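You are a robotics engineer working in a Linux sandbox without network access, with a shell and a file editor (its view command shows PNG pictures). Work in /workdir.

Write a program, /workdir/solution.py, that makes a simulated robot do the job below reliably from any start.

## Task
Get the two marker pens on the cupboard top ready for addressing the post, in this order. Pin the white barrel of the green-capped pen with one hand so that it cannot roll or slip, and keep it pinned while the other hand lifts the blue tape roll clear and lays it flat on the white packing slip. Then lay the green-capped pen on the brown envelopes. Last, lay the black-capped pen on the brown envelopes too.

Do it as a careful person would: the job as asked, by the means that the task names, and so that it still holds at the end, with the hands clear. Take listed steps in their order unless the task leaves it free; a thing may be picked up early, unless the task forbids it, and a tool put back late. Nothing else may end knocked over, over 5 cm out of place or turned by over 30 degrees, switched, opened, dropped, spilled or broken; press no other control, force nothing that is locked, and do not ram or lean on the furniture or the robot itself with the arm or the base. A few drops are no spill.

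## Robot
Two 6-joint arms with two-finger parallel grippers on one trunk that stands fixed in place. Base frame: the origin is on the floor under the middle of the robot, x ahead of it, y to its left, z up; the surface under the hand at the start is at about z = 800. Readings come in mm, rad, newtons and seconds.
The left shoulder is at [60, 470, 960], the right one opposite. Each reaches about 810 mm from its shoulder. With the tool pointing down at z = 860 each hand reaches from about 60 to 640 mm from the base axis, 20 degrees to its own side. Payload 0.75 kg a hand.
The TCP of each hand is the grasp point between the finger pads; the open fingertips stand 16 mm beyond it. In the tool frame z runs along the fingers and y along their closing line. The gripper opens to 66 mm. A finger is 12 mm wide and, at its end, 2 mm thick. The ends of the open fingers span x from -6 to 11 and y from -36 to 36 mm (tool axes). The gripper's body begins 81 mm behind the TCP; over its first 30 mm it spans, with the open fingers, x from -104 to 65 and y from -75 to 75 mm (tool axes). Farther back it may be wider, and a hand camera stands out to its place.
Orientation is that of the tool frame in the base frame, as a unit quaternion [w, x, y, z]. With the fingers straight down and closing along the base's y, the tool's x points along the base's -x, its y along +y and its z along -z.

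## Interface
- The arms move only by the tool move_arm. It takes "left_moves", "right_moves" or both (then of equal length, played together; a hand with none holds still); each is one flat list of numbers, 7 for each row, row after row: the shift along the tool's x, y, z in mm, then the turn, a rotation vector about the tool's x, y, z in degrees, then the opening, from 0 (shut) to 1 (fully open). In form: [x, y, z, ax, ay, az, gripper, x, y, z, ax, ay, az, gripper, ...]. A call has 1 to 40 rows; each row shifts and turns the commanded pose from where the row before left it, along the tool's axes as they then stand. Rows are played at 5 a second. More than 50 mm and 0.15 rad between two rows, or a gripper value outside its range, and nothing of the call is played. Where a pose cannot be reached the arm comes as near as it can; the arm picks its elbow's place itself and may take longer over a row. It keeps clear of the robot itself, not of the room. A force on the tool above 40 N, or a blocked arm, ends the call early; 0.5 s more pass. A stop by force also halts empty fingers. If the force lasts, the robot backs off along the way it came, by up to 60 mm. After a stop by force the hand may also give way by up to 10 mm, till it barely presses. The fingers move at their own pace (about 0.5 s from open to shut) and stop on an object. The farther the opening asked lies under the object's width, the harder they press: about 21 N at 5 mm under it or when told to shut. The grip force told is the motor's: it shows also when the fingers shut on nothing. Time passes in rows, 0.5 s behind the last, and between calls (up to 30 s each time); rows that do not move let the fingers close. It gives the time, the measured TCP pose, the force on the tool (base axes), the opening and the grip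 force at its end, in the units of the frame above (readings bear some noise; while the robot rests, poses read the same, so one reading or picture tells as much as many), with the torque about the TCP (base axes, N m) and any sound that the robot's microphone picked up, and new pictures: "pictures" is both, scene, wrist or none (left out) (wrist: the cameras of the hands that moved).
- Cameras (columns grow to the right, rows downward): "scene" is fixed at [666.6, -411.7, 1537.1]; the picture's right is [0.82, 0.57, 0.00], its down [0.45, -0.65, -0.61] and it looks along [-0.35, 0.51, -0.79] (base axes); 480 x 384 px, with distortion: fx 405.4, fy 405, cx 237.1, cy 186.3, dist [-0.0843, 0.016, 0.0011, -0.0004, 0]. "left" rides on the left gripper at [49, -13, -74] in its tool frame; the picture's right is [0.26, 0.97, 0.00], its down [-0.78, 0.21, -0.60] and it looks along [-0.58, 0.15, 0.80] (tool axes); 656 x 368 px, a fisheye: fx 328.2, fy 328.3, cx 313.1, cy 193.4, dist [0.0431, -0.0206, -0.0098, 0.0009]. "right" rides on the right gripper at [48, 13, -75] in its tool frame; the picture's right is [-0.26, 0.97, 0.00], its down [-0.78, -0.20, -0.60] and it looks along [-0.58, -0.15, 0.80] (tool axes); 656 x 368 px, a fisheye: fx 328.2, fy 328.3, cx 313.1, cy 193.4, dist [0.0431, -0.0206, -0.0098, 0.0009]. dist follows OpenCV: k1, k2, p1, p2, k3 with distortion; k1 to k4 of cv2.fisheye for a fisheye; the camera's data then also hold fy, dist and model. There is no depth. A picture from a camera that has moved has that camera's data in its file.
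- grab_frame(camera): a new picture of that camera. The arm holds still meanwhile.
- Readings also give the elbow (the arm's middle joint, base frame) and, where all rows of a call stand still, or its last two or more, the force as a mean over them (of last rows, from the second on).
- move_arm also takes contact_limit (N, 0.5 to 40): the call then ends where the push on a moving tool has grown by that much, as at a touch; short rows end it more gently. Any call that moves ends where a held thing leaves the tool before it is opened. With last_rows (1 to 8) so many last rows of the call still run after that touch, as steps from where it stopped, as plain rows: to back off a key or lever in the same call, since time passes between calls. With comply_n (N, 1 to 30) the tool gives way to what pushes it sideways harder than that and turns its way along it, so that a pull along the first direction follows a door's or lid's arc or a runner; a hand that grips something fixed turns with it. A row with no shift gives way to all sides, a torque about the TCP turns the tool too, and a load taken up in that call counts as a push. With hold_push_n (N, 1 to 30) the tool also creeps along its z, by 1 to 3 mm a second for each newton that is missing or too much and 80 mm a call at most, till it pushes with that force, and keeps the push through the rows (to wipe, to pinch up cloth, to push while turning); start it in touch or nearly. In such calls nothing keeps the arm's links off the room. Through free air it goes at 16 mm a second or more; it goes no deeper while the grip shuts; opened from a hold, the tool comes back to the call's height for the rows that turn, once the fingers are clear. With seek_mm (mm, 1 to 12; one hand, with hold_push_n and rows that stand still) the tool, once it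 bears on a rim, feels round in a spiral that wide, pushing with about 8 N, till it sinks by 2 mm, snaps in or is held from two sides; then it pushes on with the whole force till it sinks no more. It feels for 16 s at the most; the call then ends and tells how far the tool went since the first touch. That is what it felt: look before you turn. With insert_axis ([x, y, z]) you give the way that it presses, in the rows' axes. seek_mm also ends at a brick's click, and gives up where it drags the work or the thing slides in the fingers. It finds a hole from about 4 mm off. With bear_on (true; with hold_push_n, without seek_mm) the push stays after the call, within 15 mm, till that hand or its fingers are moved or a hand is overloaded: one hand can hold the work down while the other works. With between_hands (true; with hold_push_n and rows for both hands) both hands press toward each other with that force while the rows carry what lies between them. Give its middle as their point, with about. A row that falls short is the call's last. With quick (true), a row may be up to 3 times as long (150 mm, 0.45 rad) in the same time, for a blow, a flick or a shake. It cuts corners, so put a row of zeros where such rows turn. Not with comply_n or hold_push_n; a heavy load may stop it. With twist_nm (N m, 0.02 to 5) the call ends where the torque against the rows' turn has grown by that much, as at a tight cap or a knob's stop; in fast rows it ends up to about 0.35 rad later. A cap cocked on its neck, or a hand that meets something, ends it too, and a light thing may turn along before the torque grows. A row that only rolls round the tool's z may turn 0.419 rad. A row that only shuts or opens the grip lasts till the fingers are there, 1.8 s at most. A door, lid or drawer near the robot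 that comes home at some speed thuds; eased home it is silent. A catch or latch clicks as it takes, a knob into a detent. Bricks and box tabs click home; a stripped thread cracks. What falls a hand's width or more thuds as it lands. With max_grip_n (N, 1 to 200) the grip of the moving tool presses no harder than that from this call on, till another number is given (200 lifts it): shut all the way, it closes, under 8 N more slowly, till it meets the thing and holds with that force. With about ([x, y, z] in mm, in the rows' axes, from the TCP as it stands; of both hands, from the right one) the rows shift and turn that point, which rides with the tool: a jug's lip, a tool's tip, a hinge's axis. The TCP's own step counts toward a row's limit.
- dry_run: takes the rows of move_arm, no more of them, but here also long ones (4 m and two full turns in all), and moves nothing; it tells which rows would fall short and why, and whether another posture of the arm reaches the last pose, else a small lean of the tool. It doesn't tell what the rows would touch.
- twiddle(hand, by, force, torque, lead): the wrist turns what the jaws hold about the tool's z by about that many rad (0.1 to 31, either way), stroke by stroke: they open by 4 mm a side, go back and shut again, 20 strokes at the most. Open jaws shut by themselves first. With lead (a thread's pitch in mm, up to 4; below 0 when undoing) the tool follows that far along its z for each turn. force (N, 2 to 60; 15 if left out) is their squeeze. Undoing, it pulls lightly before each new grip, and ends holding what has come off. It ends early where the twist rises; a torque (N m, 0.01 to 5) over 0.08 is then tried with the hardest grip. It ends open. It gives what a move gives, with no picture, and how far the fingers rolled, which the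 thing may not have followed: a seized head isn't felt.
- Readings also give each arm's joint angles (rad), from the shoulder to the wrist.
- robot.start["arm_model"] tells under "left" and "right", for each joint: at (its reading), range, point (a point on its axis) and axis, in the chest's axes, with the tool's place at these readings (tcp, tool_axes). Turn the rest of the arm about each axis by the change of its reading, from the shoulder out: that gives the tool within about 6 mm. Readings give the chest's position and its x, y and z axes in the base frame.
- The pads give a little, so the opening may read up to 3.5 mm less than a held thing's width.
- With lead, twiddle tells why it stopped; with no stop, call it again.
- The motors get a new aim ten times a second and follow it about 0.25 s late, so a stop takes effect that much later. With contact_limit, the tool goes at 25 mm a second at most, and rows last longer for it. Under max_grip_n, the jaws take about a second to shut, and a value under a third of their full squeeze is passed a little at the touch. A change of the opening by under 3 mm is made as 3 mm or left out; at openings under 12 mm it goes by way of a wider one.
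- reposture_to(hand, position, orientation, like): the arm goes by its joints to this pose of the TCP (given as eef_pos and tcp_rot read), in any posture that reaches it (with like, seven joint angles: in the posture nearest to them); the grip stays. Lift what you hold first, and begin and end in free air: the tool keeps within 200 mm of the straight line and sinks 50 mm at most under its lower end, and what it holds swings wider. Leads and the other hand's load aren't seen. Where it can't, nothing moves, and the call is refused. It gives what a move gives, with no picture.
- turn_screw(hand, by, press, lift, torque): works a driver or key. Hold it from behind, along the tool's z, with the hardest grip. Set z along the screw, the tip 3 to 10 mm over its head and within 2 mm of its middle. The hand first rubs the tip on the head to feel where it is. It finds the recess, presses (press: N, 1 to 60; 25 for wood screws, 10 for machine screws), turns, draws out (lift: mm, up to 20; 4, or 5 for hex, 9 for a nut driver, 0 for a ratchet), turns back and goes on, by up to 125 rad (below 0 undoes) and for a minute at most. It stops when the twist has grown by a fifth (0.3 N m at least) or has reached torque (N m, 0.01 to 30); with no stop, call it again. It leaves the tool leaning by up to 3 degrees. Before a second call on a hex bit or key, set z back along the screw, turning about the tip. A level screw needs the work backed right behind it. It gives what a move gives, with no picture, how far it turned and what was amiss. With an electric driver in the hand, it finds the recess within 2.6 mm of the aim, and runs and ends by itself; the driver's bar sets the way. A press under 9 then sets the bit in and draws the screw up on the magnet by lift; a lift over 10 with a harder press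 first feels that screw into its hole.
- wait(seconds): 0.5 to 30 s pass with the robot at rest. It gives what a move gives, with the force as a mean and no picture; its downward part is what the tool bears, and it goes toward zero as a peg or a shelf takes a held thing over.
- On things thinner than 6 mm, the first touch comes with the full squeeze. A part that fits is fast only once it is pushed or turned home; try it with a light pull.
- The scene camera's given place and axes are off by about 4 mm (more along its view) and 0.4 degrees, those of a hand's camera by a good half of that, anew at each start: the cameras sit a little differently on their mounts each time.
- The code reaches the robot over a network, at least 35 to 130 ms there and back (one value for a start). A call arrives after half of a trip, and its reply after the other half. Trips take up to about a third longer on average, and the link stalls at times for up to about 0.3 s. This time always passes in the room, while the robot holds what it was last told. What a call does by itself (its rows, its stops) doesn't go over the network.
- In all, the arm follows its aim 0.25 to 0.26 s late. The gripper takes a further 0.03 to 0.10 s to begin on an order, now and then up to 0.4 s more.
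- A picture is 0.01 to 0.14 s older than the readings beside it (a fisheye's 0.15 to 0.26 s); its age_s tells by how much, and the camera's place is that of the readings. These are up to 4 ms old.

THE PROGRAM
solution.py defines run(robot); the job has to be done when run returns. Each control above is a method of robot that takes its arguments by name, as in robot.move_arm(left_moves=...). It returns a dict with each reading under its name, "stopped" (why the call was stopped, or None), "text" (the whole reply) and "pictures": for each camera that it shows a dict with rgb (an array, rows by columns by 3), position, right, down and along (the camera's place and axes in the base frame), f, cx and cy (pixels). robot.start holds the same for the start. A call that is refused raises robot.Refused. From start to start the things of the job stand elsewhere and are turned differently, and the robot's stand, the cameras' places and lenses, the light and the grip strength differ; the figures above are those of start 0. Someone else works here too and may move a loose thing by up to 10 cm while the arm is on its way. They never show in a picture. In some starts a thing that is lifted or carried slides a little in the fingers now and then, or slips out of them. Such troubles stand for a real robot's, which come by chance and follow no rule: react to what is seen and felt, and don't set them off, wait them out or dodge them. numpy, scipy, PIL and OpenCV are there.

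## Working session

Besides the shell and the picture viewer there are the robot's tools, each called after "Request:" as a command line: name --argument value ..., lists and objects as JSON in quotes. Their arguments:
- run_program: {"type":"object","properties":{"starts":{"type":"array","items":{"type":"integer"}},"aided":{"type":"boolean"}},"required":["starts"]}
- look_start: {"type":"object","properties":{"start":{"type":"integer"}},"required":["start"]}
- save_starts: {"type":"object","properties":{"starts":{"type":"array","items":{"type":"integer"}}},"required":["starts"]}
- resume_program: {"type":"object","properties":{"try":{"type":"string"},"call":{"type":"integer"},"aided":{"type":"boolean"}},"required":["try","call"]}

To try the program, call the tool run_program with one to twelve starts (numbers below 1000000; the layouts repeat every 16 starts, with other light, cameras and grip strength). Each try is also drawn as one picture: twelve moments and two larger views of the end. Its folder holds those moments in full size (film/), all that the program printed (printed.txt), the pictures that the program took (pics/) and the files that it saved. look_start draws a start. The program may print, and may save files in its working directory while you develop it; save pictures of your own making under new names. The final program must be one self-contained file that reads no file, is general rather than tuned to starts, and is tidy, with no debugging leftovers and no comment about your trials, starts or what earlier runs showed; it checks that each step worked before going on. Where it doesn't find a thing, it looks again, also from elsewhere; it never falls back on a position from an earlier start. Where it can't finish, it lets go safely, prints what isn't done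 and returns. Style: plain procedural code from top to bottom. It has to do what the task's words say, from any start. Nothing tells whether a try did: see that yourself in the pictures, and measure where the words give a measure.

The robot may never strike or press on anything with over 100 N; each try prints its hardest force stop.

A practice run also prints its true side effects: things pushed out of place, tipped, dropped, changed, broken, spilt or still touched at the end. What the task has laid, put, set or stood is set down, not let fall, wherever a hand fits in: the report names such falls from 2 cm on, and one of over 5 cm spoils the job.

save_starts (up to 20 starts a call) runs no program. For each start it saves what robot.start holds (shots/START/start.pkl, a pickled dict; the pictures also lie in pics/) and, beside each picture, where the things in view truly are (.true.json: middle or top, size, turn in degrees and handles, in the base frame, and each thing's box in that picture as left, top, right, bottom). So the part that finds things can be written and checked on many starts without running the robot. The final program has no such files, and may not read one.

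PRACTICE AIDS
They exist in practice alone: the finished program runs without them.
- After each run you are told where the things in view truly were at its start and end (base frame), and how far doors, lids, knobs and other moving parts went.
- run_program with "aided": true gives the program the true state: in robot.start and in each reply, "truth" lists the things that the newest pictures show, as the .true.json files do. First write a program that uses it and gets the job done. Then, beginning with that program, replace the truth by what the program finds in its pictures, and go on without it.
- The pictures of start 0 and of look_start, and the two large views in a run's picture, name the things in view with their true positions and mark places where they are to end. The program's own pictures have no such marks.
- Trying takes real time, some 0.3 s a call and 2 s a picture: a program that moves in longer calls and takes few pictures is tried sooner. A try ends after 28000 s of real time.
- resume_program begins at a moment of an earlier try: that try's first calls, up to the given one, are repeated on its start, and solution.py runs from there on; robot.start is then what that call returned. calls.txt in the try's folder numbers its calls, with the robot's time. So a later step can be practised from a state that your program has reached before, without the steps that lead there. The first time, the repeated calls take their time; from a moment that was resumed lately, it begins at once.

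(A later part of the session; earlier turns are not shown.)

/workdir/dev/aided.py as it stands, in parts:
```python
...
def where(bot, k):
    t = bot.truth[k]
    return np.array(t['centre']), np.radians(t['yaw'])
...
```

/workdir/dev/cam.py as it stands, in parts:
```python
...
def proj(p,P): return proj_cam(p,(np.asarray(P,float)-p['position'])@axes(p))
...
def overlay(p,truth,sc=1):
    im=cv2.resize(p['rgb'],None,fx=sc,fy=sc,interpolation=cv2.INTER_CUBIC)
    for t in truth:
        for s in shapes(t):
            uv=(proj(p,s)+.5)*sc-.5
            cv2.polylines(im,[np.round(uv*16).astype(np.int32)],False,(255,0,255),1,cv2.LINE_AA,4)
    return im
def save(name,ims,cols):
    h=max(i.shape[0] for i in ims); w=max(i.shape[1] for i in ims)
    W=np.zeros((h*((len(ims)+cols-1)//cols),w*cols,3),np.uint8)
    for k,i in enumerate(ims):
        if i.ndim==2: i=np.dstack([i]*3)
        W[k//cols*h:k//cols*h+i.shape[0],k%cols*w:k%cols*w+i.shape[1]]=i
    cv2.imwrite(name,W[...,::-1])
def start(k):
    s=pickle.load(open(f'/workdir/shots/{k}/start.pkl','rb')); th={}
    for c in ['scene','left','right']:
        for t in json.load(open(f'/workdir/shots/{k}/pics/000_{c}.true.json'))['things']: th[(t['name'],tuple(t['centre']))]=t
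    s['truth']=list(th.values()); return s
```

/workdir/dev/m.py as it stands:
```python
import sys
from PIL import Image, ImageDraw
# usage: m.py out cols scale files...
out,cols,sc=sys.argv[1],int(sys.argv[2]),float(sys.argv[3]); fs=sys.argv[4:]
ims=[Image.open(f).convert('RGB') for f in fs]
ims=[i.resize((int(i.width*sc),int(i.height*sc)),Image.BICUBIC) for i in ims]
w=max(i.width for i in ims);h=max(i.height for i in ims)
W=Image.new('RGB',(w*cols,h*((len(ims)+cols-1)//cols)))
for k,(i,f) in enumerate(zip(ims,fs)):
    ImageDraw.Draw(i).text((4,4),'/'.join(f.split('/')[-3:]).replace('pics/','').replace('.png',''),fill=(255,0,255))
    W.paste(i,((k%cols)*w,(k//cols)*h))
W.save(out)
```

View /workdir/dev/v.png

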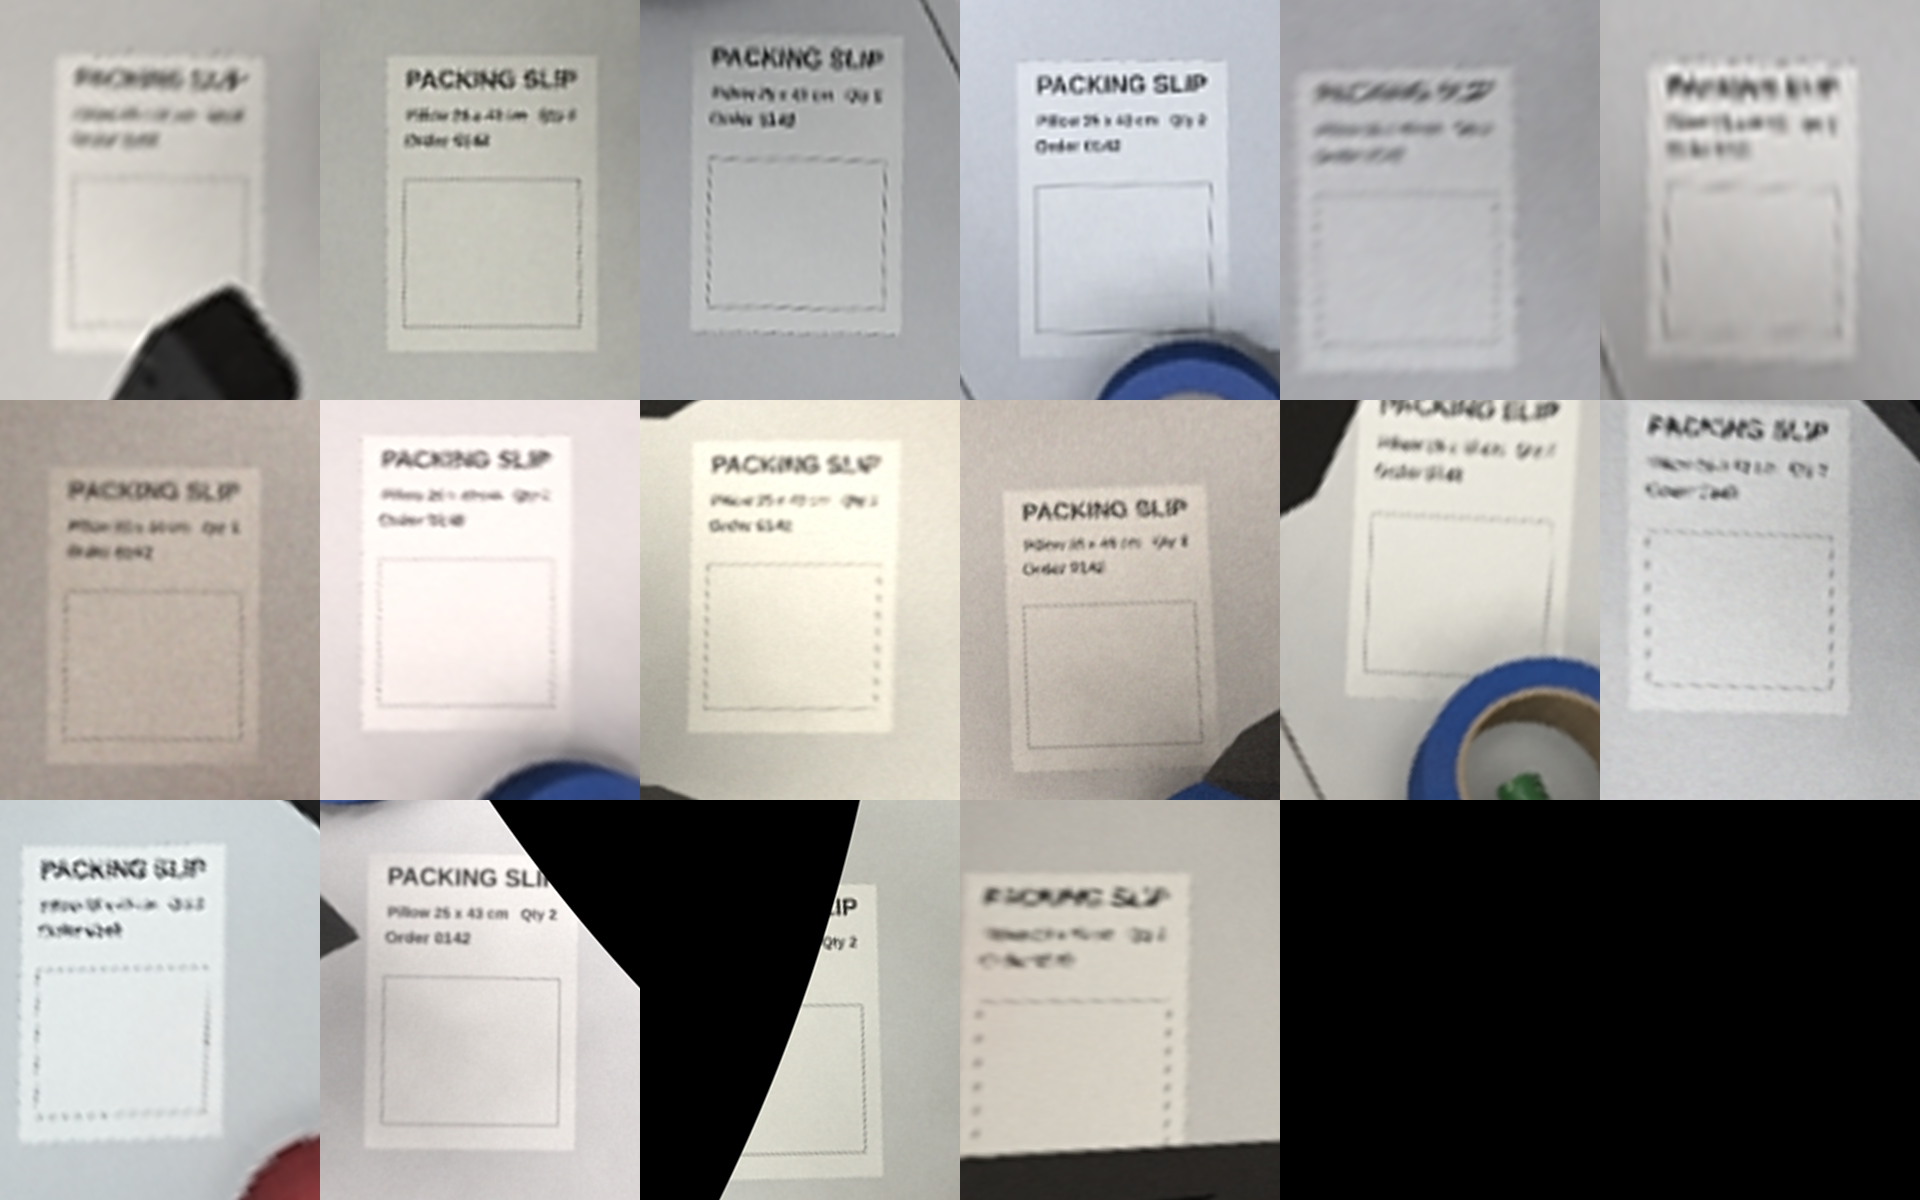

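```bash
cd /workdir/dev
cat > vis.py <<'E'
import itertools
from types import SimpleNamespace
import cv2
import numpy as np
from scipy.spatial.transform import Rotation

UP = np.array([0., 0., 1.])
TABLE = 800.
PEN_RADIUS, PEN_HALF = 9., 67.5
CAP_FROM, PLUG_TO = 19., -60.
TAPE_OUTER, TAPE_BLUE, TAPE_INNER, TAPE_HALF = 56., 41., 38., 12.5
SLIP_HALF = (52.5, 74.)
ENVELOPES_HALF, ENVELOPES_HIGH = (112., 57.), 14.
WORKSPACE = np.array([[240., -520.], [860., 640.]])
CELL = 2.
HEIGHT = {'green': PEN_RADIUS, 'black': PEN_RADIUS, 'tape': 2 * TAPE_HALF + 5, 'slip': 0., 'envelopes': ENVELOPES_HIGH}

def turn(axis, angle=1.):
    return Rotation.from_rotvec(np.asarray(axis, float) * angle).as_matrix()
def unit(v):
    return v / (np.linalg.norm(v) + 1e-12)
def level(a):
    return np.array([np.cos(a), np.sin(a), 0.])

def project(picture, points):
    x, y, z = np.moveaxis((points - picture['position']) @ np.array([picture['right'], picture['down'], picture['along']]).T, -1, 0)
    k = picture['dist']
    off_axis = np.hypot(x, y) + 1e-9
    angle = np.arctan2(off_axis, z)
    if picture['model'] == 'fisheye':
        angle = np.minimum(angle, 1.3)
        radius = angle * np.polyval([k[3], k[2], k[1], k[0], 1], angle ** 2)
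    else:
        slope = np.tan(np.minimum(angle, 0.9))
        radius = slope * np.polyval([k[4], k[1], k[0], 1], slope ** 2)
    return np.stack([picture['cx'] + picture['f'] * radius * x / off_axis,
                     picture['cy'] + picture['fy'] * radius * y / off_axis], -1).astype(np.float32)

def soft(value, width):
    return np.clip(value / width, -1, 1).astype(np.float32)

def colour_maps(picture):
    rgb = cv2.GaussianBlur(picture['rgb'].astype(np.float32), (0, 0), 0.6) + 4
    light = rgb.mean(2)
    plain = rgb.min(2) > 0.7 * rgb.max(2)
    rgb /= np.median(rgb[plain & (light > np.percentile(light[plain], 70))], axis=0)
    light = rgb.mean(2)
    r, g, b = np.moveaxis(np.log(rgb), -1, 0)
    tint = np.ptp([r, g, b], axis=0)
    return {'green': soft(np.minimum(g - r, g - b) - 0.11, 0.07),
            'blue': soft(np.minimum(b - r - 0.28, b - g - 0.12), 0.1),
            'brown': soft(np.minimum.reduce([r - b - 0.27, 0.85 - r + b, 2 * (r - g) - 0.1]), 0.1),
            'black': np.minimum(soft(0.46 - light, 0.14), soft(0.22 - tint, 0.06)),
            'white': np.minimum(soft(light - 0.46, 0.14), soft(0.15 - tint, 0.06)),
            'tone': np.log(light)}

def big_patches(mask, cells):
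    _, labels, stats, _ = cv2.connectedComponentsWithStats(mask.astype(np.uint8))
    return mask & (stats[labels, cv2.CC_STAT_AREA] > cells)

def grow(mask, n):
    return cv2.dilate(mask.astype(np.uint8), cv2.getStructuringElement(cv2.MORPH_ELLIPSE, (2 * n + 1, 2 * n + 1))) > 0

def evidence(picture, name):
    maps = colour_maps(picture)
    per_mm = picture['f'] / (picture['position'][2] - TABLE)
    dark = cv2.morphologyEx((maps['black'] > 0.3).astype(np.uint8), cv2.MORPH_OPEN, np.ones((3, 3))) > 0
    hidden = grow(big_patches(dark, 2200 * per_mm ** 2), 2)
    blue = big_patches(maps['blue'] > 0, 600 * per_mm ** 2)
    if name != 'tape':
        hidden |= grow(blue, int(4 * per_mm) + 1)
    if name == 'green':
        hidden |= grow(big_patches(maps['green'] > 0, 2200 * per_mm ** 2), 2)
    return maps, ~hidden

def template(name, u, v):
    def box(u0, u1, v0, v1):
        return (u0 <= u) & (u <= u1) & (v0 <= v) & (v <= v1)
    def frame(half, inner, outer):
        beyond = np.maximum(abs(u) - half[0], abs(v) - half[1])
        return (inner <= beyond) & (beyond <= outer)
    if name == 'tape':
        r = np.hypot(u, v)
        return [('blue', 0.6, (r > TAPE_BLUE + 2) & (r < TAPE_OUTER - 2)), ('blue', -0.25, (r > 25) & (r < TAPE_INNER)), ('blue', -0.15, (r > 66) & (r < 85))]
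    if name == 'envelopes':
        return [('brown', 0.3, frame(ENVELOPES_HALF, -60, -12)), ('brown', 0.35, frame(ENVELOPES_HALF, -12, 0)), ('brown', -0.35, frame(ENVELOPES_HALF, 0, 14))]
    if name == 'slip':
        return [('tone', 0.35, frame(SLIP_HALF, -6, 0)), ('tone', -0.4, frame(SLIP_HALF, 0, 7)), ('tone', -0.25, box(-43, 43, 58, 66) | box(-43, 43, 41, 47))]
    return [(name, 0.4, box(CAP_FROM + 1, PEN_HALF - 1, -7, 7)), (name, 0.2, box(-PEN_HALF, PLUG_TO, -6, 6)),
            ('white', 0.15, box(PLUG_TO + 4, CAP_FROM - 6, -6, 6)),
            (name, -0.25, box(-85, 85, -22, 22) & ~box(-74, 74, -13, 13))]

def search(picture, name, near=None, radius=170., base=TABLE):
    maps, clear = evidence(picture, name)
    half = 130. if name == 'envelopes' else 96.
    low, high = WORKSPACE if near is None else (near[:2] - radius - half, near[:2] + radius + half)
    x, y = np.meshgrid(np.arange(low[0], high[0], CELL), np.arange(low[1], high[1], CELL), indexing='ij')
    pixels = project(picture, np.dstack([x, y, np.full_like(x, base + HEIGHT[name])]))
    seen = cv2.remap(clear.astype(np.float32), pixels, None, cv2.INTER_LINEAR)
    top = {key: cv2.remap(value, pixels, None, cv2.INTER_LINEAR) for key, value in maps.items()}
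    if name == 'slip':
        seen = seen * (top['white'] > 0)
        around = cv2.GaussianBlur(top['tone'] * seen, (0, 0), 4) / (cv2.GaussianBlur(seen, (0, 0), 4) + 1e-3)
        top['tone'] = soft(top['tone'] - around, 0.025)
    dx, dy = np.meshgrid(*[np.arange(-half, half + 1, CELL)] * 2, indexing='ij')
    allowed = np.ones_like(x, bool) if near is None else np.hypot(x - near[0], y - near[1]) < radius
    best = SimpleNamespace(score=-1.)
    for yaw in np.radians(np.arange(0, {'tape': 1, 'envelopes': 180}.get(name, 360), 4)):
        kernels = {}
        for key, weight, part in template(name, dx * np.cos(yaw) + dy * np.sin(yaw), dy * np.cos(yaw) - dx * np.sin(yaw)):
            kernels[key] = kernels.get(key, 0) + weight * part / part.sum()
        score = sum(cv2.filter2D(top[key] * seen, -1, kernel.astype(np.float32), borderType=cv2.BORDER_CONSTANT) for key, kernel in kernels.items())
        at = np.unravel_index(np.argmax(np.where(allowed, score, -1)), score.shape)
        if score[at] > best.score:
            best = SimpleNamespace(score=float(score[at]), centre=np.array([x[at], y[at], base + HEIGHT[name]]), yaw=yaw)
    return best
E
cat > tv.py <<'E'
import sys,time,importlib
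from cam import *
import vis
from multiprocessing import Pool
cv2.setNumThreads(1)
def truths(s):
    pens=sorted([t for t in s['truth'] if t['name']=='marker pen'],key=lambda t:t['centre'][0])
    T={'green':pens[0],'black':pens[1]}
    for t in s['truth']:
        n={'masking tape':'tape','packing slip':'slip','bundle of envelopes':'envelopes'}.get(t['name'])
        if n: T[n]=t
    return T
def err(name,f,t):
    e=np.linalg.norm(f.centre[:2]-t['centre'][:2]); per={'tape':1e-9,'envelopes':180,'slip':180}.get(name,360)
    return e,abs((np.degrees(f.yaw)-t['yaw']+per/2)%per-per/2)
def one(k):
    s=start(k); T=truths(s); out=[]
    for cam in cams:
        for n in names:
            if n not in T: continue
            t0=time.time(); f=vis.search(s['pictures'][cam],n); out.append((k,cam,n,f.score,*err(n,f,T[n]),time.time()-t0,f.centre))
    return out
if __name__=='__main__':
    cams=sys.argv[1].split(','); names=sys.argv[2].split(',')
    R=sum(Pool(2).map(one,range(56)),[])
    for cam in cams:
      for n in names:
        r=[x for x in R if x[2]==n and x[1]==cam]; lim=20 if cam=='scene' else 45
        good=[x for x in r if x[4]<lim and x[5]<20]; bad=[x for x in r if x not in good] if 0 else [x for x in r if not(x[4]<lim and x[5]<20)]
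        print(cam,n,'good',len(good),'score',np.percentile([x[3] for x in good],[0,10,50,100]).round(2),'err',np.percentile([x[4] for x in good],[50,90,100]).round(1),'yaw',np.percentile([x[5] for x in good],[50,90,100]).round(1),'t %.2f'%np.mean([x[6] for x in r]))
        print('   low',[(x[0],round(x[3],2)) for x in sorted(good,key=lambda x:x[3])[:5]])
        print('   bad',[(x[0],round(x[3],2),int(x[4]),int(x[5])) for x in sorted(bad,key=lambda x:-x[3])[:12]])
E
time python tv.py scene tape,envelopes,slip,green,black
```

```text
scene tape good 55 score [0.58 0.62 0.79 0.94] err [ 7.  12.1 18.2] yaw [0. 0. 0.] t 0.05
   low [(25, 0.58), (28, 0.59), (17, 0.59), (44, 0.59), (52, 0.61)]
   bad [(13, 0.85, 25, 0)]
scene envelopes good 50 score [0.53 0.71 0.86 0.92] err [ 7.7 16.2 19.2] yaw [1. 2. 4.] t 0.30
   low [(15, 0.53), (52, 0.58), (2, 0.63), (22, 0.65), (33, 0.68)]
   bad [(13, 0.84, 21, 1), (53, 0.82, 36, 0), (4, 0.8, 21, 0), (49, 0.8, 23, 0), (39, 0.72, 23, 2), (34, 0.68, 26, 2)]
scene slip good 54 score [0.36 0.57 0.68 0.77] err [ 6.6 13.8 18.9] yaw [1. 2. 3.] t 0.70
   low [(41, 0.36), (48, 0.48), (45, 0.52), (51, 0.53), (35, 0.55)]
   bad [(36, 0.69, 20, 0), (13, 0.59, 23, 1)]
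scene green good 38 score [0.54 0.58 0.66 0.81] err [ 9.6 13.2 15.3] yaw [2. 2. 2.] t 1.34
   low [(15, 0.54), (55, 0.56), (18, 0.56), (23, 0.57), (40, 0.58)]
   bad [(2, 0.68, 21, 2), (36, 0.67, 20, 2), (3, 0.66, 561, 14), (39, 0.65, 555, 14), (44, 0.6, 543, 2), (17, 0.59, 641, 10), (25, 0.59, 375, 50), (34, 0.59, 533, 10), (14, 0.59, 391, 106), (28, 0.58, 21, 2), (11, 0.58, 453, 2), (26, 0.58, 367, 42)]
scene black good 52 score [0.61 0.67 0.86 0.94] err [ 8.3 12.8 16.2] yaw [1. 3. 4.] t 1.33
   low [(4, 0.61), (52, 0.61), (23, 0.63), (18, 0.64), (47, 0.65)]
   bad [(53, 0.78, 25, 2), (48, 0.57, 493, 11), (45, 0.39, 621, 116), (13, 0.37, 411, 100)]
real	1m45.570s
user	3m26.121s
sys	0m1.784s
```

```bash
cd /workdir/dev && cat > vv.py <<'E'
import sys
from tv import *
cam=sys.argv[1]; ims=[]
for a in sys.argv[2:]:
    k,n=a.split(':'); s=start(int(k)); p=s['pictures'][cam]; f=vis.search(p,n)
    im=overlay(p,[truths(s)[n]],2); uv=(proj(p,np.array([f.centre,f.centre+67*vis.level(f.yaw)]))*2).astype(int)
    cv2.circle(im,tuple(map(int,uv[0])),5,(255,255,0),2); cv2.line(im,tuple(map(int,uv[0])),tuple(map(int,uv[1])),(255,255,0),1); cv2.putText(im,f'{a} {f.score:.2f}',(5,25),0,1,(255,0,255),2)
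    maps,clear=vis.evidence(p,n); c=cv2.resize(clear.astype(np.uint8),None,fx=2,fy=2,interpolation=0); im[c==0,0]=120
    ims.append(cv2.resize(im,None,fx=.66,fy=.66,interpolation=cv2.INTER_AREA))
save('v.png',ims,3)
E
python vv.py scene 53:envelopes 13:tape 48:black 45:black 3:green 39:green 25:green 14:green 4:black
```

```text
(no output)
```

View /workdir/dev/v.png

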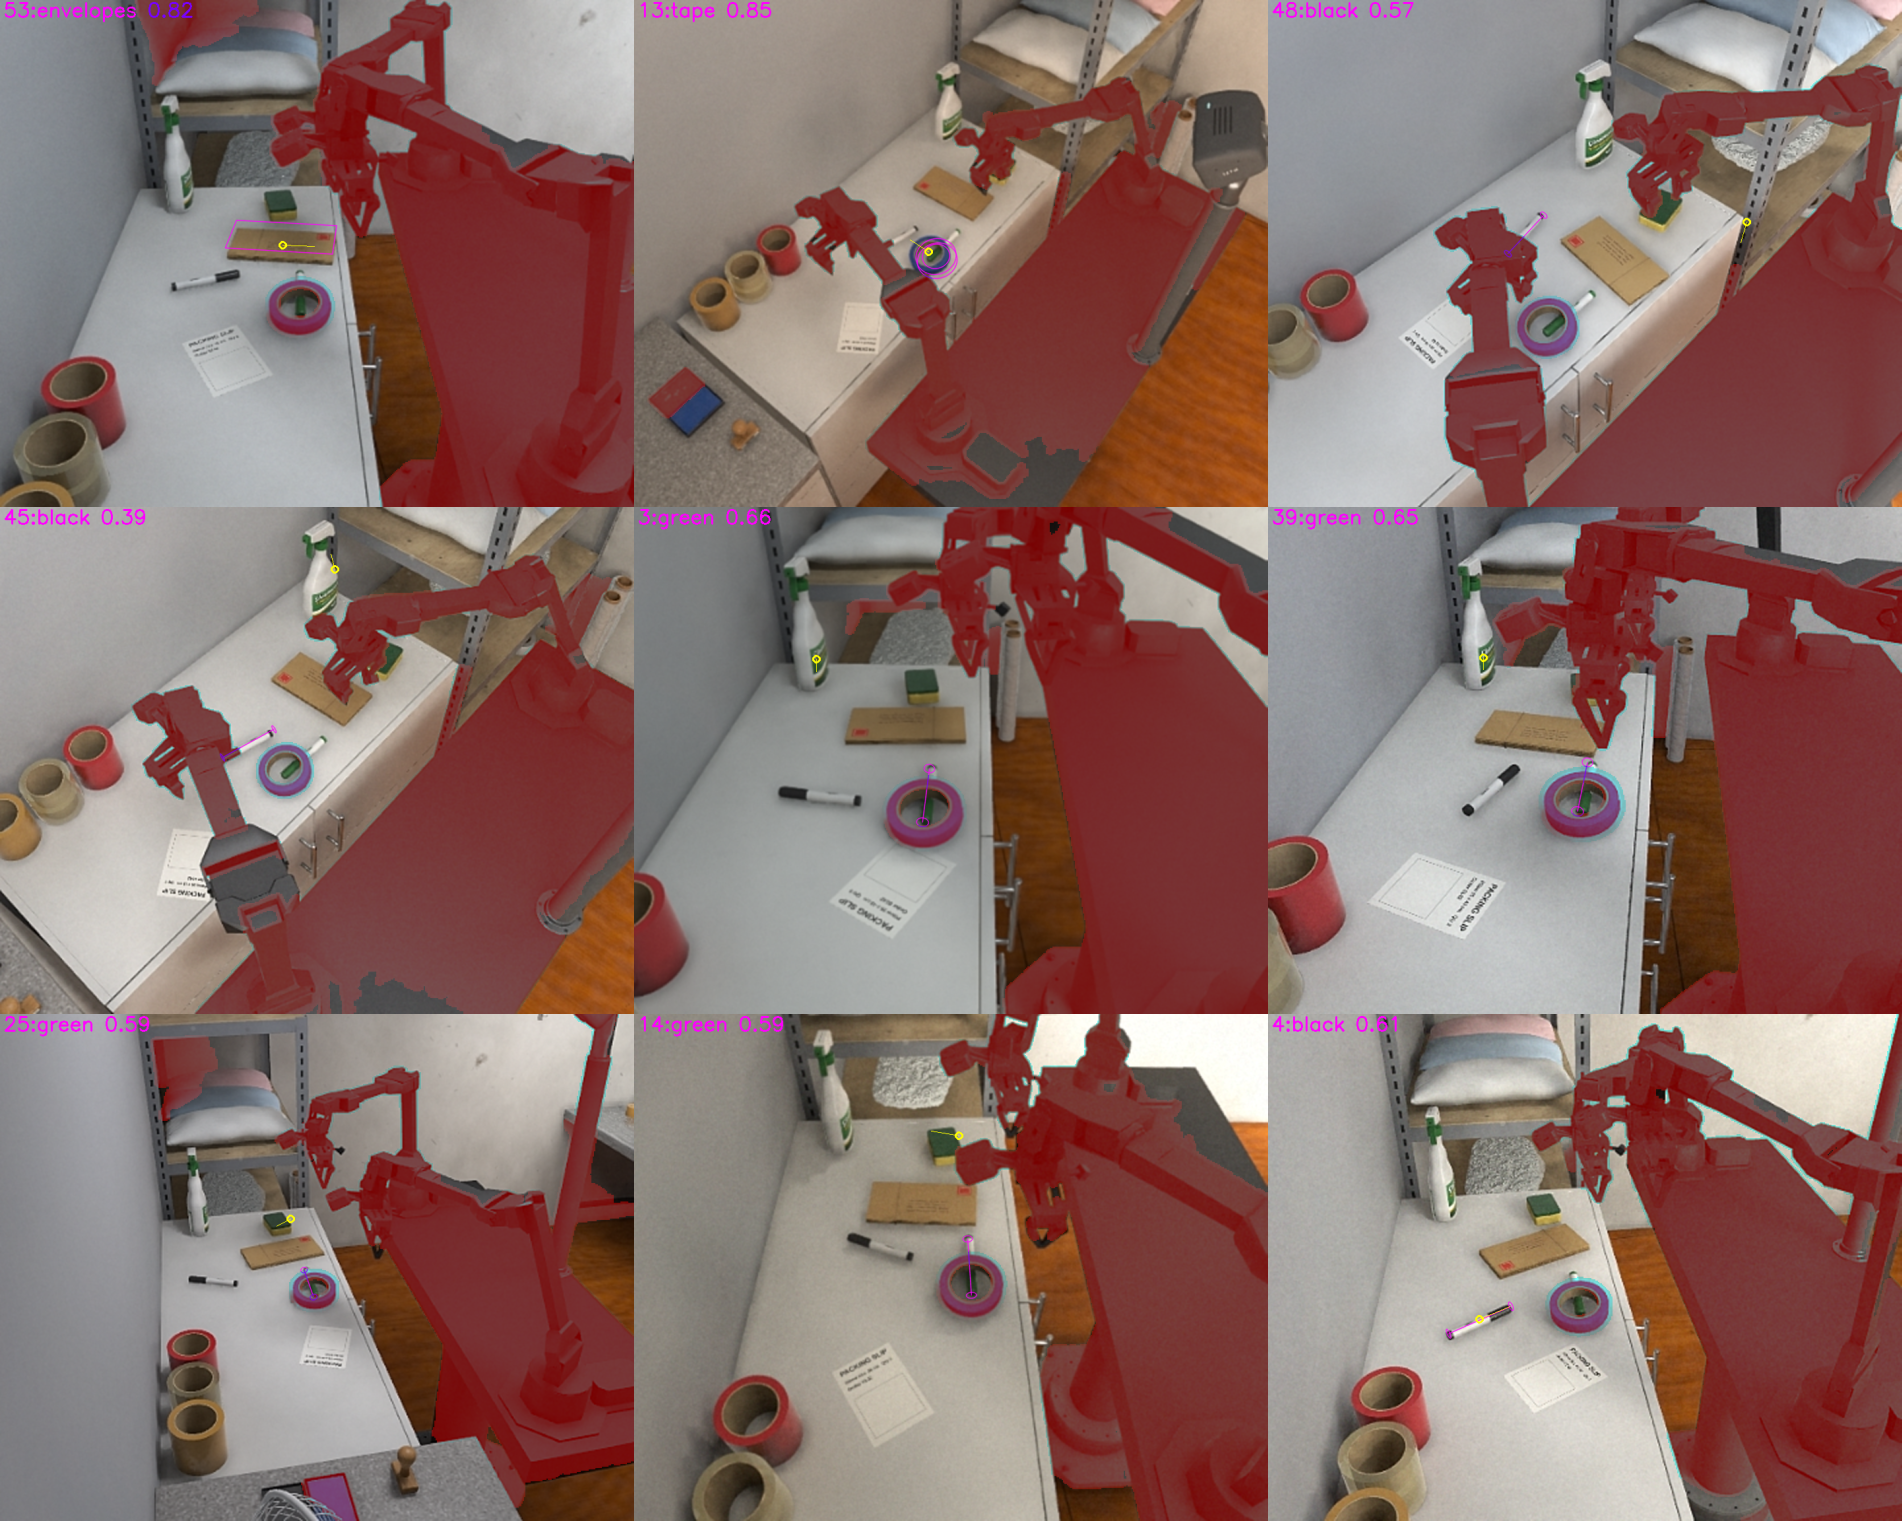

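```bash
cd /workdir/dev && time python tv.py left,right tape,envelopes,slip,green,black; python m.py v.png 4 .7 $(for k in 16 17 18 19 20 21 22 23 24 25; do echo ../shots/$k/pics/000_left.png ../shots/$k/pics/000_right.png; done)
```

```text
left tape good 55 score [0.24 0.45 0.69 0.97] err [14.9 20.7 40.2] yaw [0. 0. 0.] t 0.07
   low [(9, 0.24), (13, 0.31), (42, 0.32), (25, 0.37), (26, 0.38)]
   bad [(45, 0.38, 46, 0)]
left envelopes good 23 score [0.28 0.3  0.42 0.6 ] err [24.3 36.4 43.6] yaw [1. 4. 4.] t 0.32
   low [(14, 0.28), (30, 0.3), (21, 0.3), (3, 0.3), (1, 0.31)]
   bad [(36, 0.48, 707, 12), (13, 0.46, 669, 9), (51, 0.46, 53, 3), (19, 0.45, 48, 3), (45, 0.44, 665, 29), (47, 0.44, 72, 4), (4, 0.43, 704, 4), (38, 0.42, 717, 39), (52, 0.4, 712, 12), (31, 0.38, 51, 4), (23, 0.37, 656, 42), (43, 0.36, 651, 36)]
left slip good 49 score [0.27 0.36 0.53 0.68] err [19.  26.5 39.8] yaw [1. 5. 7.] t 0.72
   low [(43, 0.27), (31, 0.31), (13, 0.32), (49, 0.33), (27, 0.34)]
   bad [(37, 0.41, 28, 88), (53, 0.39, 6, 88), (15, 0.34, 48, 7), (9, 0.31, 45, 4), (41, 0.31, 322, 68), (26, 0.3, 280, 69), (6, 0.25, 349, 83)]
left green good 46 score [0.33 0.5  0.78 0.87] err [20.7 27.5 37.1] yaw [ 2.  6. 18.] t 1.37
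   low [(27, 0.33), (10, 0.42), (49, 0.42), (25, 0.45), (26, 0.5)]
   bad [(32, 0.67, 541, 46), (35, 0.61, 445, 178), (3, 0.55, 317, 58), (45, 0.47, 47, 170), (29, 0.46, 59, 178), (42, 0.45, 114, 134), (17, 0.42, 16, 22), (9, 0.38, 109, 122), (41, 0.27, 24, 174), (13, 0.26, 81, 26)]
left black good 13 score [0.35 0.37 0.65 0.84] err [18.6 29.1 38.5] yaw [ 5.  18.2 19. ] t 1.37
   low [(36, 0.35), (44, 0.35), (4, 0.42), (43, 0.46), (27, 0.51)]
   bad [(13, 0.71, 61, 176), (42, 0.55, 712, 21), (26, 0.54, 699, 21), (10, 0.5, 685, 21), (11, 0.48, 84, 109), (5, 0.45, 529, 74), (45, 0.45, 63, 24), (12, 0.44, 599, 101), (25, 0.42, 815, 79), (39, 0.42, 574, 27), (21, 0.41, 591, 78), (49, 0.4, 114, 117)]
right tape good 56 score [0.13 0.35 0.55 0.86] err [13.3 28.4 40.5] yaw [0. 0. 0.] t 0.07
   low [(47, 0.13), (35, 0.14), (55, 0.31), (15, 0.31), (46, 0.32)]
   bad []
right envelopes good 56 score [0.7  0.73 0.81 0.92] err [13.6 22.9 37. ] yaw [2. 4. 7.] t 0.32
   low [(50, 0.7), (6, 0.71), (51, 0.71), (32, 0.72), (16, 0.72)]
   bad []
right slip good 16 score [0.23 0.24 0.34 0.61] err [19.9 30.9 39.8] yaw [3.  4.5 7. ] t 0.72
   low [(8, 0.23), (26, 0.24), (43, 0.25), (52, 0.28), (28, 0.3)]
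   bad [(34, 0.32, 319, 43), (29, 0.28, 721, 35), (11, 0.28, 690, 67), (51, 0.28, 308, 61), (35, 0.26, 219, 69), (16, 0.26, 408, 3), (17, 0.26, 161, 5), (18, 0.25, 407, 43), (49, 0.25, 586, 57), (3, 0.24, 50, 5), (47, 0.24, 287, 79), (55, 0.24, 677, 78)]
right green good 23 score [0.62 0.63 0.67 0.75] err [10.8 23.7 24.8] yaw [2. 2. 6.] t 1.37
   low [(38, 0.62), (42, 0.62), (41, 0.63), (3, 0.63), (48, 0.64)]
   bad [(13, 0.67, 532, 58), (2, 0.66, 536, 58), (29, 0.66, 536, 58), (40, 0.66, 598, 162), (8, 0.66, 614, 162), (14, 0.65, 555, 58), (53, 0.65, 506, 58), (32, 0.65, 551, 162), (0, 0.65, 507, 62), (35, 0.65, 618, 54), (24, 0.64, 580, 162), (46, 0.63, 582, 166)]
right black good 18 score [0.55 0.57 0.73 0.93] err [18.4 33.7 40.5] yaw [2.  5.6 8. ] t 1.38
   low [(11, 0.55), (22, 0.55), (38, 0.57), (15, 0.58), (6, 0.6)]
   bad [(35, 0.84, 51, 5), (51, 0.8, 54, 5), (3, 0.68, 47, 5), (55, 0.67, 48, 16), (8, 0.6, 348, 45), (0, 0.59, 390, 3), (20, 0.59, 272, 107), (33, 0.58, 314, 149), (2, 0.58, 282, 146), (1, 0.56, 316, 145), (21, 0.56, 372, 154), (23, 0.55, 42, 20)]
real	3m38.338s
user	7m3.342s
sys	0m4.780s
```

View /workdir/dev/v.png

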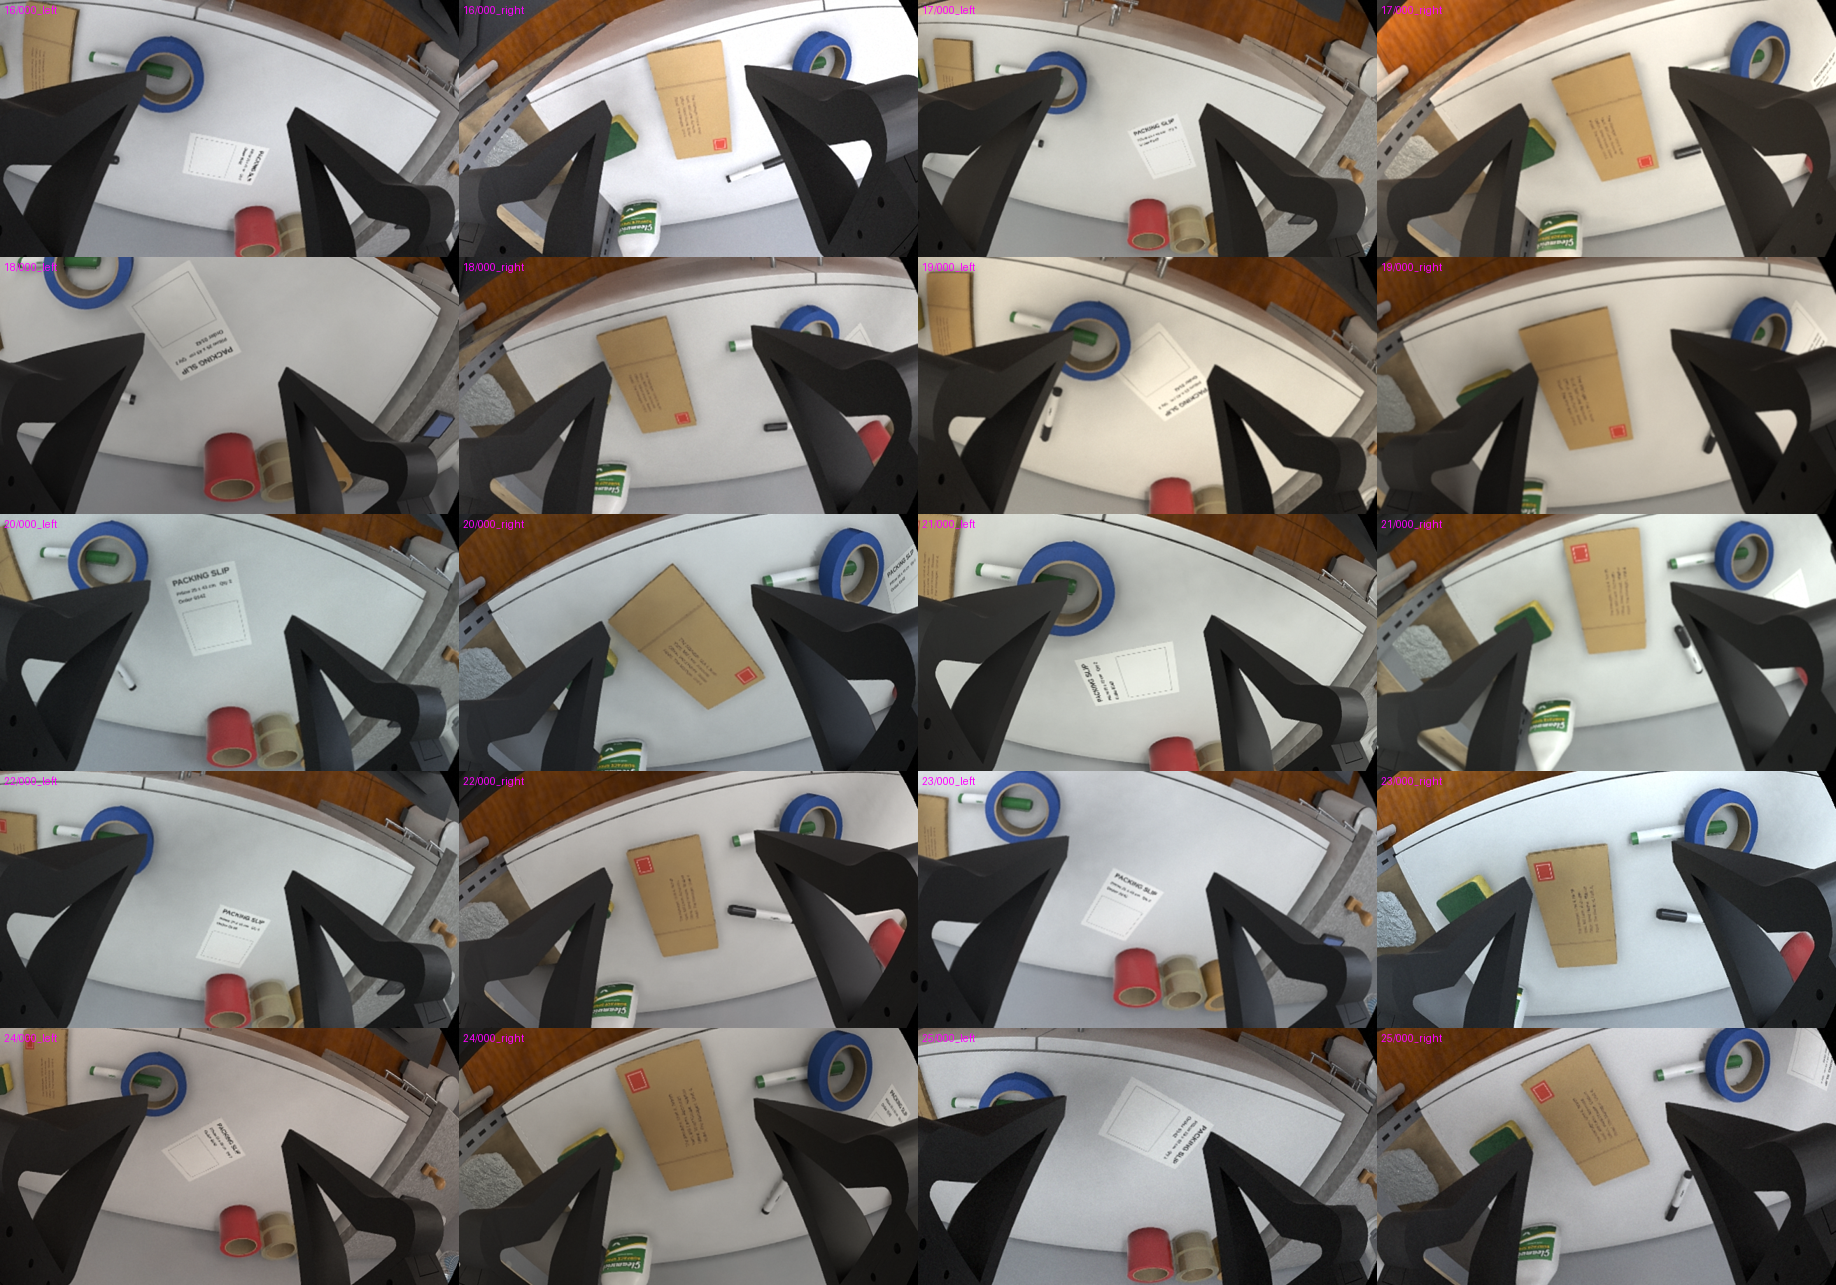

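```bash
cd /workdir/dev && cat >> vis.py <<'E'

from scipy.optimize import minimize
def solids(name):
    a = np.linspace(0, 2 * np.pi, 36, endpoint=False)
    def ring(radius, z):
        return np.c_[radius * np.cos(a), radius * np.sin(a), np.full_like(a, z)]
    if name == 'tape':
        return [(1, np.vstack([ring(TAPE_OUTER, 0), ring(TAPE_OUTER, -2 * TAPE_HALF)])), (-1, ring(TAPE_BLUE, 0))]
    return [(1, np.vstack([ring(PEN_RADIUS, CAP_FROM), ring(PEN_RADIUS - 1, PEN_HALF)])[:, ::-1]),
            (2, np.vstack([ring(PEN_RADIUS - 1, -PEN_HALF), ring(PEN_RADIUS - 1, PLUG_TO)])[:, ::-1])]

def fit(picture, name, found):
    maps, clear = evidence(picture, name)
    colour = (maps['blue' if name == 'tape' else name] * clear).astype(np.float32)
    sight = found.centre - picture['position']
    parts = solids(name)
    area = (4000 if name == 'tape' else 1100) * (picture['f'] / np.linalg.norm(sight)) ** 2
    def placed(q):
        lean = turn(np.array([q[4], q[5], 0]) * (0.08 if name == 'tape' else 0.02))
        return found.centre + 4 * np.array([q[0], q[1], 0]) + 8 * q[2] * unit(sight), found.yaw + 0.06 * q[3], lean
    def cost(q):
        centre, yaw, lean = placed(q)
        covered = 0.
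        for weight, points in parts:
            outline = cv2.convexHull(project(picture, centre + points @ (lean @ turn(UP, yaw)).T))
            mask = cv2.fillConvexPoly(np.zeros(colour.shape, np.uint8), np.round(16 * outline).astype(np.int32), 1, shift=4)
            covered += weight * cv2.mean(colour, mask)[0] * cv2.countNonZero(mask)
        return 0.002 * q @ q - covered / area
    q = np.zeros(6)
    for size in (1.5, 0.5):
        result = minimize(cost, q, method='Nelder-Mead', options=dict(initial_simplex=q + size * np.vstack([np.zeros(6), np.eye(6)]), xatol=0.05, fatol=1e-3, maxfev=300))
        q = result.x
    centre, yaw, lean = placed(q)
    return SimpleNamespace(score=found.score, centre=centre, yaw=yaw, lean=lean, cover=-result.fun)
E
cat > tf.py <<'E'
import sys,time
from cam import *
import vis
ims=[]
def draw(im,p,name,f):
    for w,pts in vis.solids(name):
        o=cv2.convexHull(vis.project(p,f.centre+pts@(f.lean@vis.turn(vis.UP,f.yaw)).T)); cv2.polylines(im,[np.round(o*16).astype(np.int32)],True,(255,0,255),1,cv2.LINE_AA,4)
for run in sys.argv[2:]:
    for e in pickle.load(open(f'../runs/{run}/log.pkl','rb')):
        w=e['tag'].split()
        if e['cam']=='scene' or w[1] not in sys.argv[1].split(','): continue
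        n={'pin':'green'}.get(w[0],w[0]); t=e['truth'][n]; p=e['pic']; c=np.array(t['centre'])
        t0=time.time()
        base=800+(14 if w[1]=='laid' and n!='tape' else 0)
        f=max((vis.search(p,n,c,60,base+d) for d in (-10,0,10)),key=lambda f:f.score); t1=time.time(); g=vis.fit(p,n,f)
        top=c+[0,0,12.5*(n=='tape')]
        print(run[4:],e['tag'].ljust(12),'score %.2f cover %.2f'%(f.score,g.cover),(f.centre-top).round(0),(g.centre-top).round(1),'yaw %.1f'%((np.degrees(g.yaw)-t['yaw']+180)%360-180),'lean',np.degrees(Rot.from_matrix(g.lean).as_rotvec()[:2]).round(1),'t %.2f %.2f'%(t1-t0,time.time()-t1))
        im=p['rgb'].copy(); draw(im,p,n,g); cv2.putText(im,run[4:]+' '+e['tag'],(4,14),0,.5,(255,0,255)); ims.append(im)
save('v.png',ims[:18],3)
E
python tf.py hover,near 004_start9 004_start12 003_start5 004_start0 004_start1
```

```text
start9 pin hover    score 0.88 cover 0.80 [ 0. -4.  0.] [ 0.8 -3.7  0.7] yaw 1.6 lean [0.6 0.7] t 1.15 0.12
start9 pin near     score 0.49 cover 0.15 [-18. -12. -10.] [-17.9 -11.9 -14. ] yaw 16.5 lean [-0.3  0.1] t 1.08 0.10
start9 tape hover   score 0.85 cover 0.97 [-6.  0. -6.] [-3.2  3.6 -3.4] yaw 86.4 lean [-12.8   5.2] t 0.15 0.13
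start9 tape near    score 0.51 cover 0.55 [0. 0. 6.] [5.  4.2 4.4] yaw 87.1 lean [-13.1   5. ] t 0.16 0.16
start9 green hover  score 0.94 cover 0.77 [ 0. -4.  0.] [-1.4 -4.  -5.4] yaw 1.8 lean [ 0.4 -0.1] t 0.98 0.09
start9 green near   score 0.73 cover 0.52 [  0. -10.   0.] [ 1.4 -1.6  3.4] yaw 2.1 lean [-0.4  0.3] t 0.94 0.10
start9 black hover  score 0.93 cover 0.71 [ 0. -6.  0.] [ 1.3 -4.6 -3.3] yaw 0.4 lean [-0.1  0.7] t 0.96 0.10
start9 black near   score 0.70 cover 0.43 [ 0. -4.  0.] [ 2.9 -4.   2.8] yaw 0.5 lean [0.2 0.3] t 1.01 0.09
start12 pin hover    score 0.82 cover 0.71 [4. 0. 0.] [ 5.  -0.7 -3.8] yaw 3.2 lean [-0.2  1. ] t 1.01 0.11
start12 pin near     score 0.48 cover 0.16 [-16.  -6. -10.] [-18.   -6.8 -14.3] yaw 18.4 lean [-0.1  0.4] t 1.00 0.09
start12 tape hover   score 0.90 cover 0.96 [ 4. -2. -4.] [ 2.5 -0.5 -2.2] yaw 86.2 lean [-10.6  -1.6] t 0.13 0.12
start12 tape near    score 0.52 cover 0.44 [-6. -4.  6.] [-0.4  0.4 -0.8] yaw 86.5 lean [-10.4  -1. ] t 0.13 0.13
start12 green hover  score 0.92 cover 0.68 [6. 0. 0.] [ 3.9 -1.  -9.3] yaw 3.3 lean [ 0.5 -0.3] t 1.01 0.11
start12 green near   score 0.74 cover 0.55 [ -2.  -4. -10.] [0.6 5.1 0.1] yaw 3.9 lean [0.2 0.4] t 1.02 0.11
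start12 black hover  score 0.91 cover 0.72 [ 6. -4.  0.] [ 3.5 -3.   0.1] yaw -1.2 lean [0.6 0.4] t 1.01 0.11
start12 black near   score 0.77 cover 0.66 [ 6. -6.  0.] [ 4.6 -2.6  6.9] yaw -1.0 lean [1.1 0.2] t 1.00 0.11
start12 black hover  score 0.77 cover 0.48 [6. 4. 0.] [ 6.4  3.5 -9.6] yaw 3.2 lean [-0.7  0.3] t 1.00 0.11
start12 black near   score 0.69 cover 0.40 [2. 2. 0.] [ 1.1  3.  -1.2] yaw 4.1 lean [ 0.9 -0. ] t 0.98 0.09
start5 pin hover    score 0.80 cover 0.69 [ 2.  4. 10.] [ 3.1  6.7 10.3] yaw 0.5 lean [0.1 0.3] t 1.05 0.12
start5 pin near     score 0.46 cover 0.22 [ 6. -2.  0.] [8.6 1.9 7.8] yaw -3.5 lean [-0.4  0.3] t 1.20 0.14
start5 tape hover   score 0.87 cover 0.97 [ 6. -8. -4.] [ 4.8 -6.2  0.2] yaw 91.5 lean [-11.   0.] t 0.16 0.13
start5 tape near    score 0.51 cover 0.45 [-4. -8.  6.] [ 0.2 -3.8  1.3] yaw 88.7 lean [-10.7   0.2] t 0.17 0.16
start5 green hover  score 0.92 cover 0.76 [-2.  8. 10.] [-2.5  6.8  1.9] yaw 1.3 lean [-0.8  0.1] t 1.22 0.12
start5 green near   score 0.65 cover 0.31 [ 0.  4. 10.] [1.  8.2 7.6] yaw 0.7 lean [-0.6 -0.1] t 1.12 0.11
start5 black hover  score 0.85 cover 0.64 [ 4. -2. 10.] [ 4.4 -3.2  4.7] yaw 1.0 lean [0.4 0.5] t 1.09 0.12
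start5 black near   score 0.71 cover 0.64 [ 4. -4. 10.] [ 5.3 -6.   7.8] yaw 0.5 lean [-0.6 -0.4] t 1.10 0.13
start0 pin hover    score 0.83 cover 0.74 [-2.  0. 10.] [-2.2  0.4  5.1] yaw 3.7 lean [ 0.6 -0.7] t 1.10 0.11
start0 pin near     score 0.49 cover 0.16 [-20. -12. -10.] [-18.4 -11.3 -12. ] yaw 15.5 lean [-0.5  0.8] t 1.15 0.11
start0 tape hover   score 0.96 cover 1.06 [  4.   2. -14.] [ 2.5  3.6 -9.8] yaw 94.3 lean [-7.7  2.3] t 0.15 0.13
start0 tape near    score 0.60 cover 0.58 [  0.   0. -14.] [ -0.6   2.3 -10.2] yaw 90.2 lean [-8.3  3.2] t 0.15 0.15
start0 green hover  score 0.92 cover 0.73 [-2.  0. 10.] [-2.1  0.4  1.4] yaw 3.4 lean [-1.  -0.3] t 1.08 0.14
start0 green near   score 0.76 cover 0.49 [ 0. -2. 10.] [0.3 1.3 9. ] yaw 2.7 lean [ 0.3 -0. ] t 1.15 0.12
start0 black hover  score 0.80 cover 0.52 [ 2. -2. 10.] [ 2.  -1.9  6.6] yaw 2.6 lean [-0.5  1. ] t 1.11 0.12
start0 black near   score 0.81 cover 0.45 [ 0. -2. 10.] [ 1.7 -2.2  5.4] yaw 2.5 lean [-0.8  0.8] t 1.15 0.11
start1 pin hover    score 0.76 cover 0.64 [ 2. -4.  0.] [ 2.6 -2.2 -2. ] yaw 3.5 lean [0.6 0.1] t 1.15 0.12
start1 pin near     score 0.50 cover 0.29 [-14.  -6. -10.] [-11.9  -3.5  -0.6] yaw 14.7 lean [ 1.5 -0.6] t 1.08 0.11
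start1 tape hover   score 0.94 cover 0.95 [0. 0. 4.] [2.2 3.5 0.9] yaw 90.6 lean [-8.3 -2.6] t 0.14 0.11
start1 tape near    score 0.55 cover 0.46 [-6. -2.  4.] [-2.6  1.8 -0.8] yaw 87.3 lean [-8.4 -1.4] t 0.14 0.12
start1 green hover  score 0.90 cover 0.72 [ 2. -4.  0.] [ 1.2 -3.  -3.8] yaw 3.8 lean [-0.5  0.7] t 0.96 0.10
start1 green near   score 0.76 cover 0.52 [ 2. -4.  0.] [3.2 0.7 6.3] yaw 3.3 lean [0.7 0.5] t 0.96 0.11
start1 black hover  score 0.90 cover 0.71 [2. 4. 0.] [ 2.3  2.7 -1.3] yaw -0.3 lean [0.6 0.5] t 0.96 0.10
start1 black near   score 0.25 cover -0.01 [-24.  40.  -1.] [-24.4  42.8   1.3] yaw -145.2 lean [-0.3  0.2] t 0.94 0.11
```

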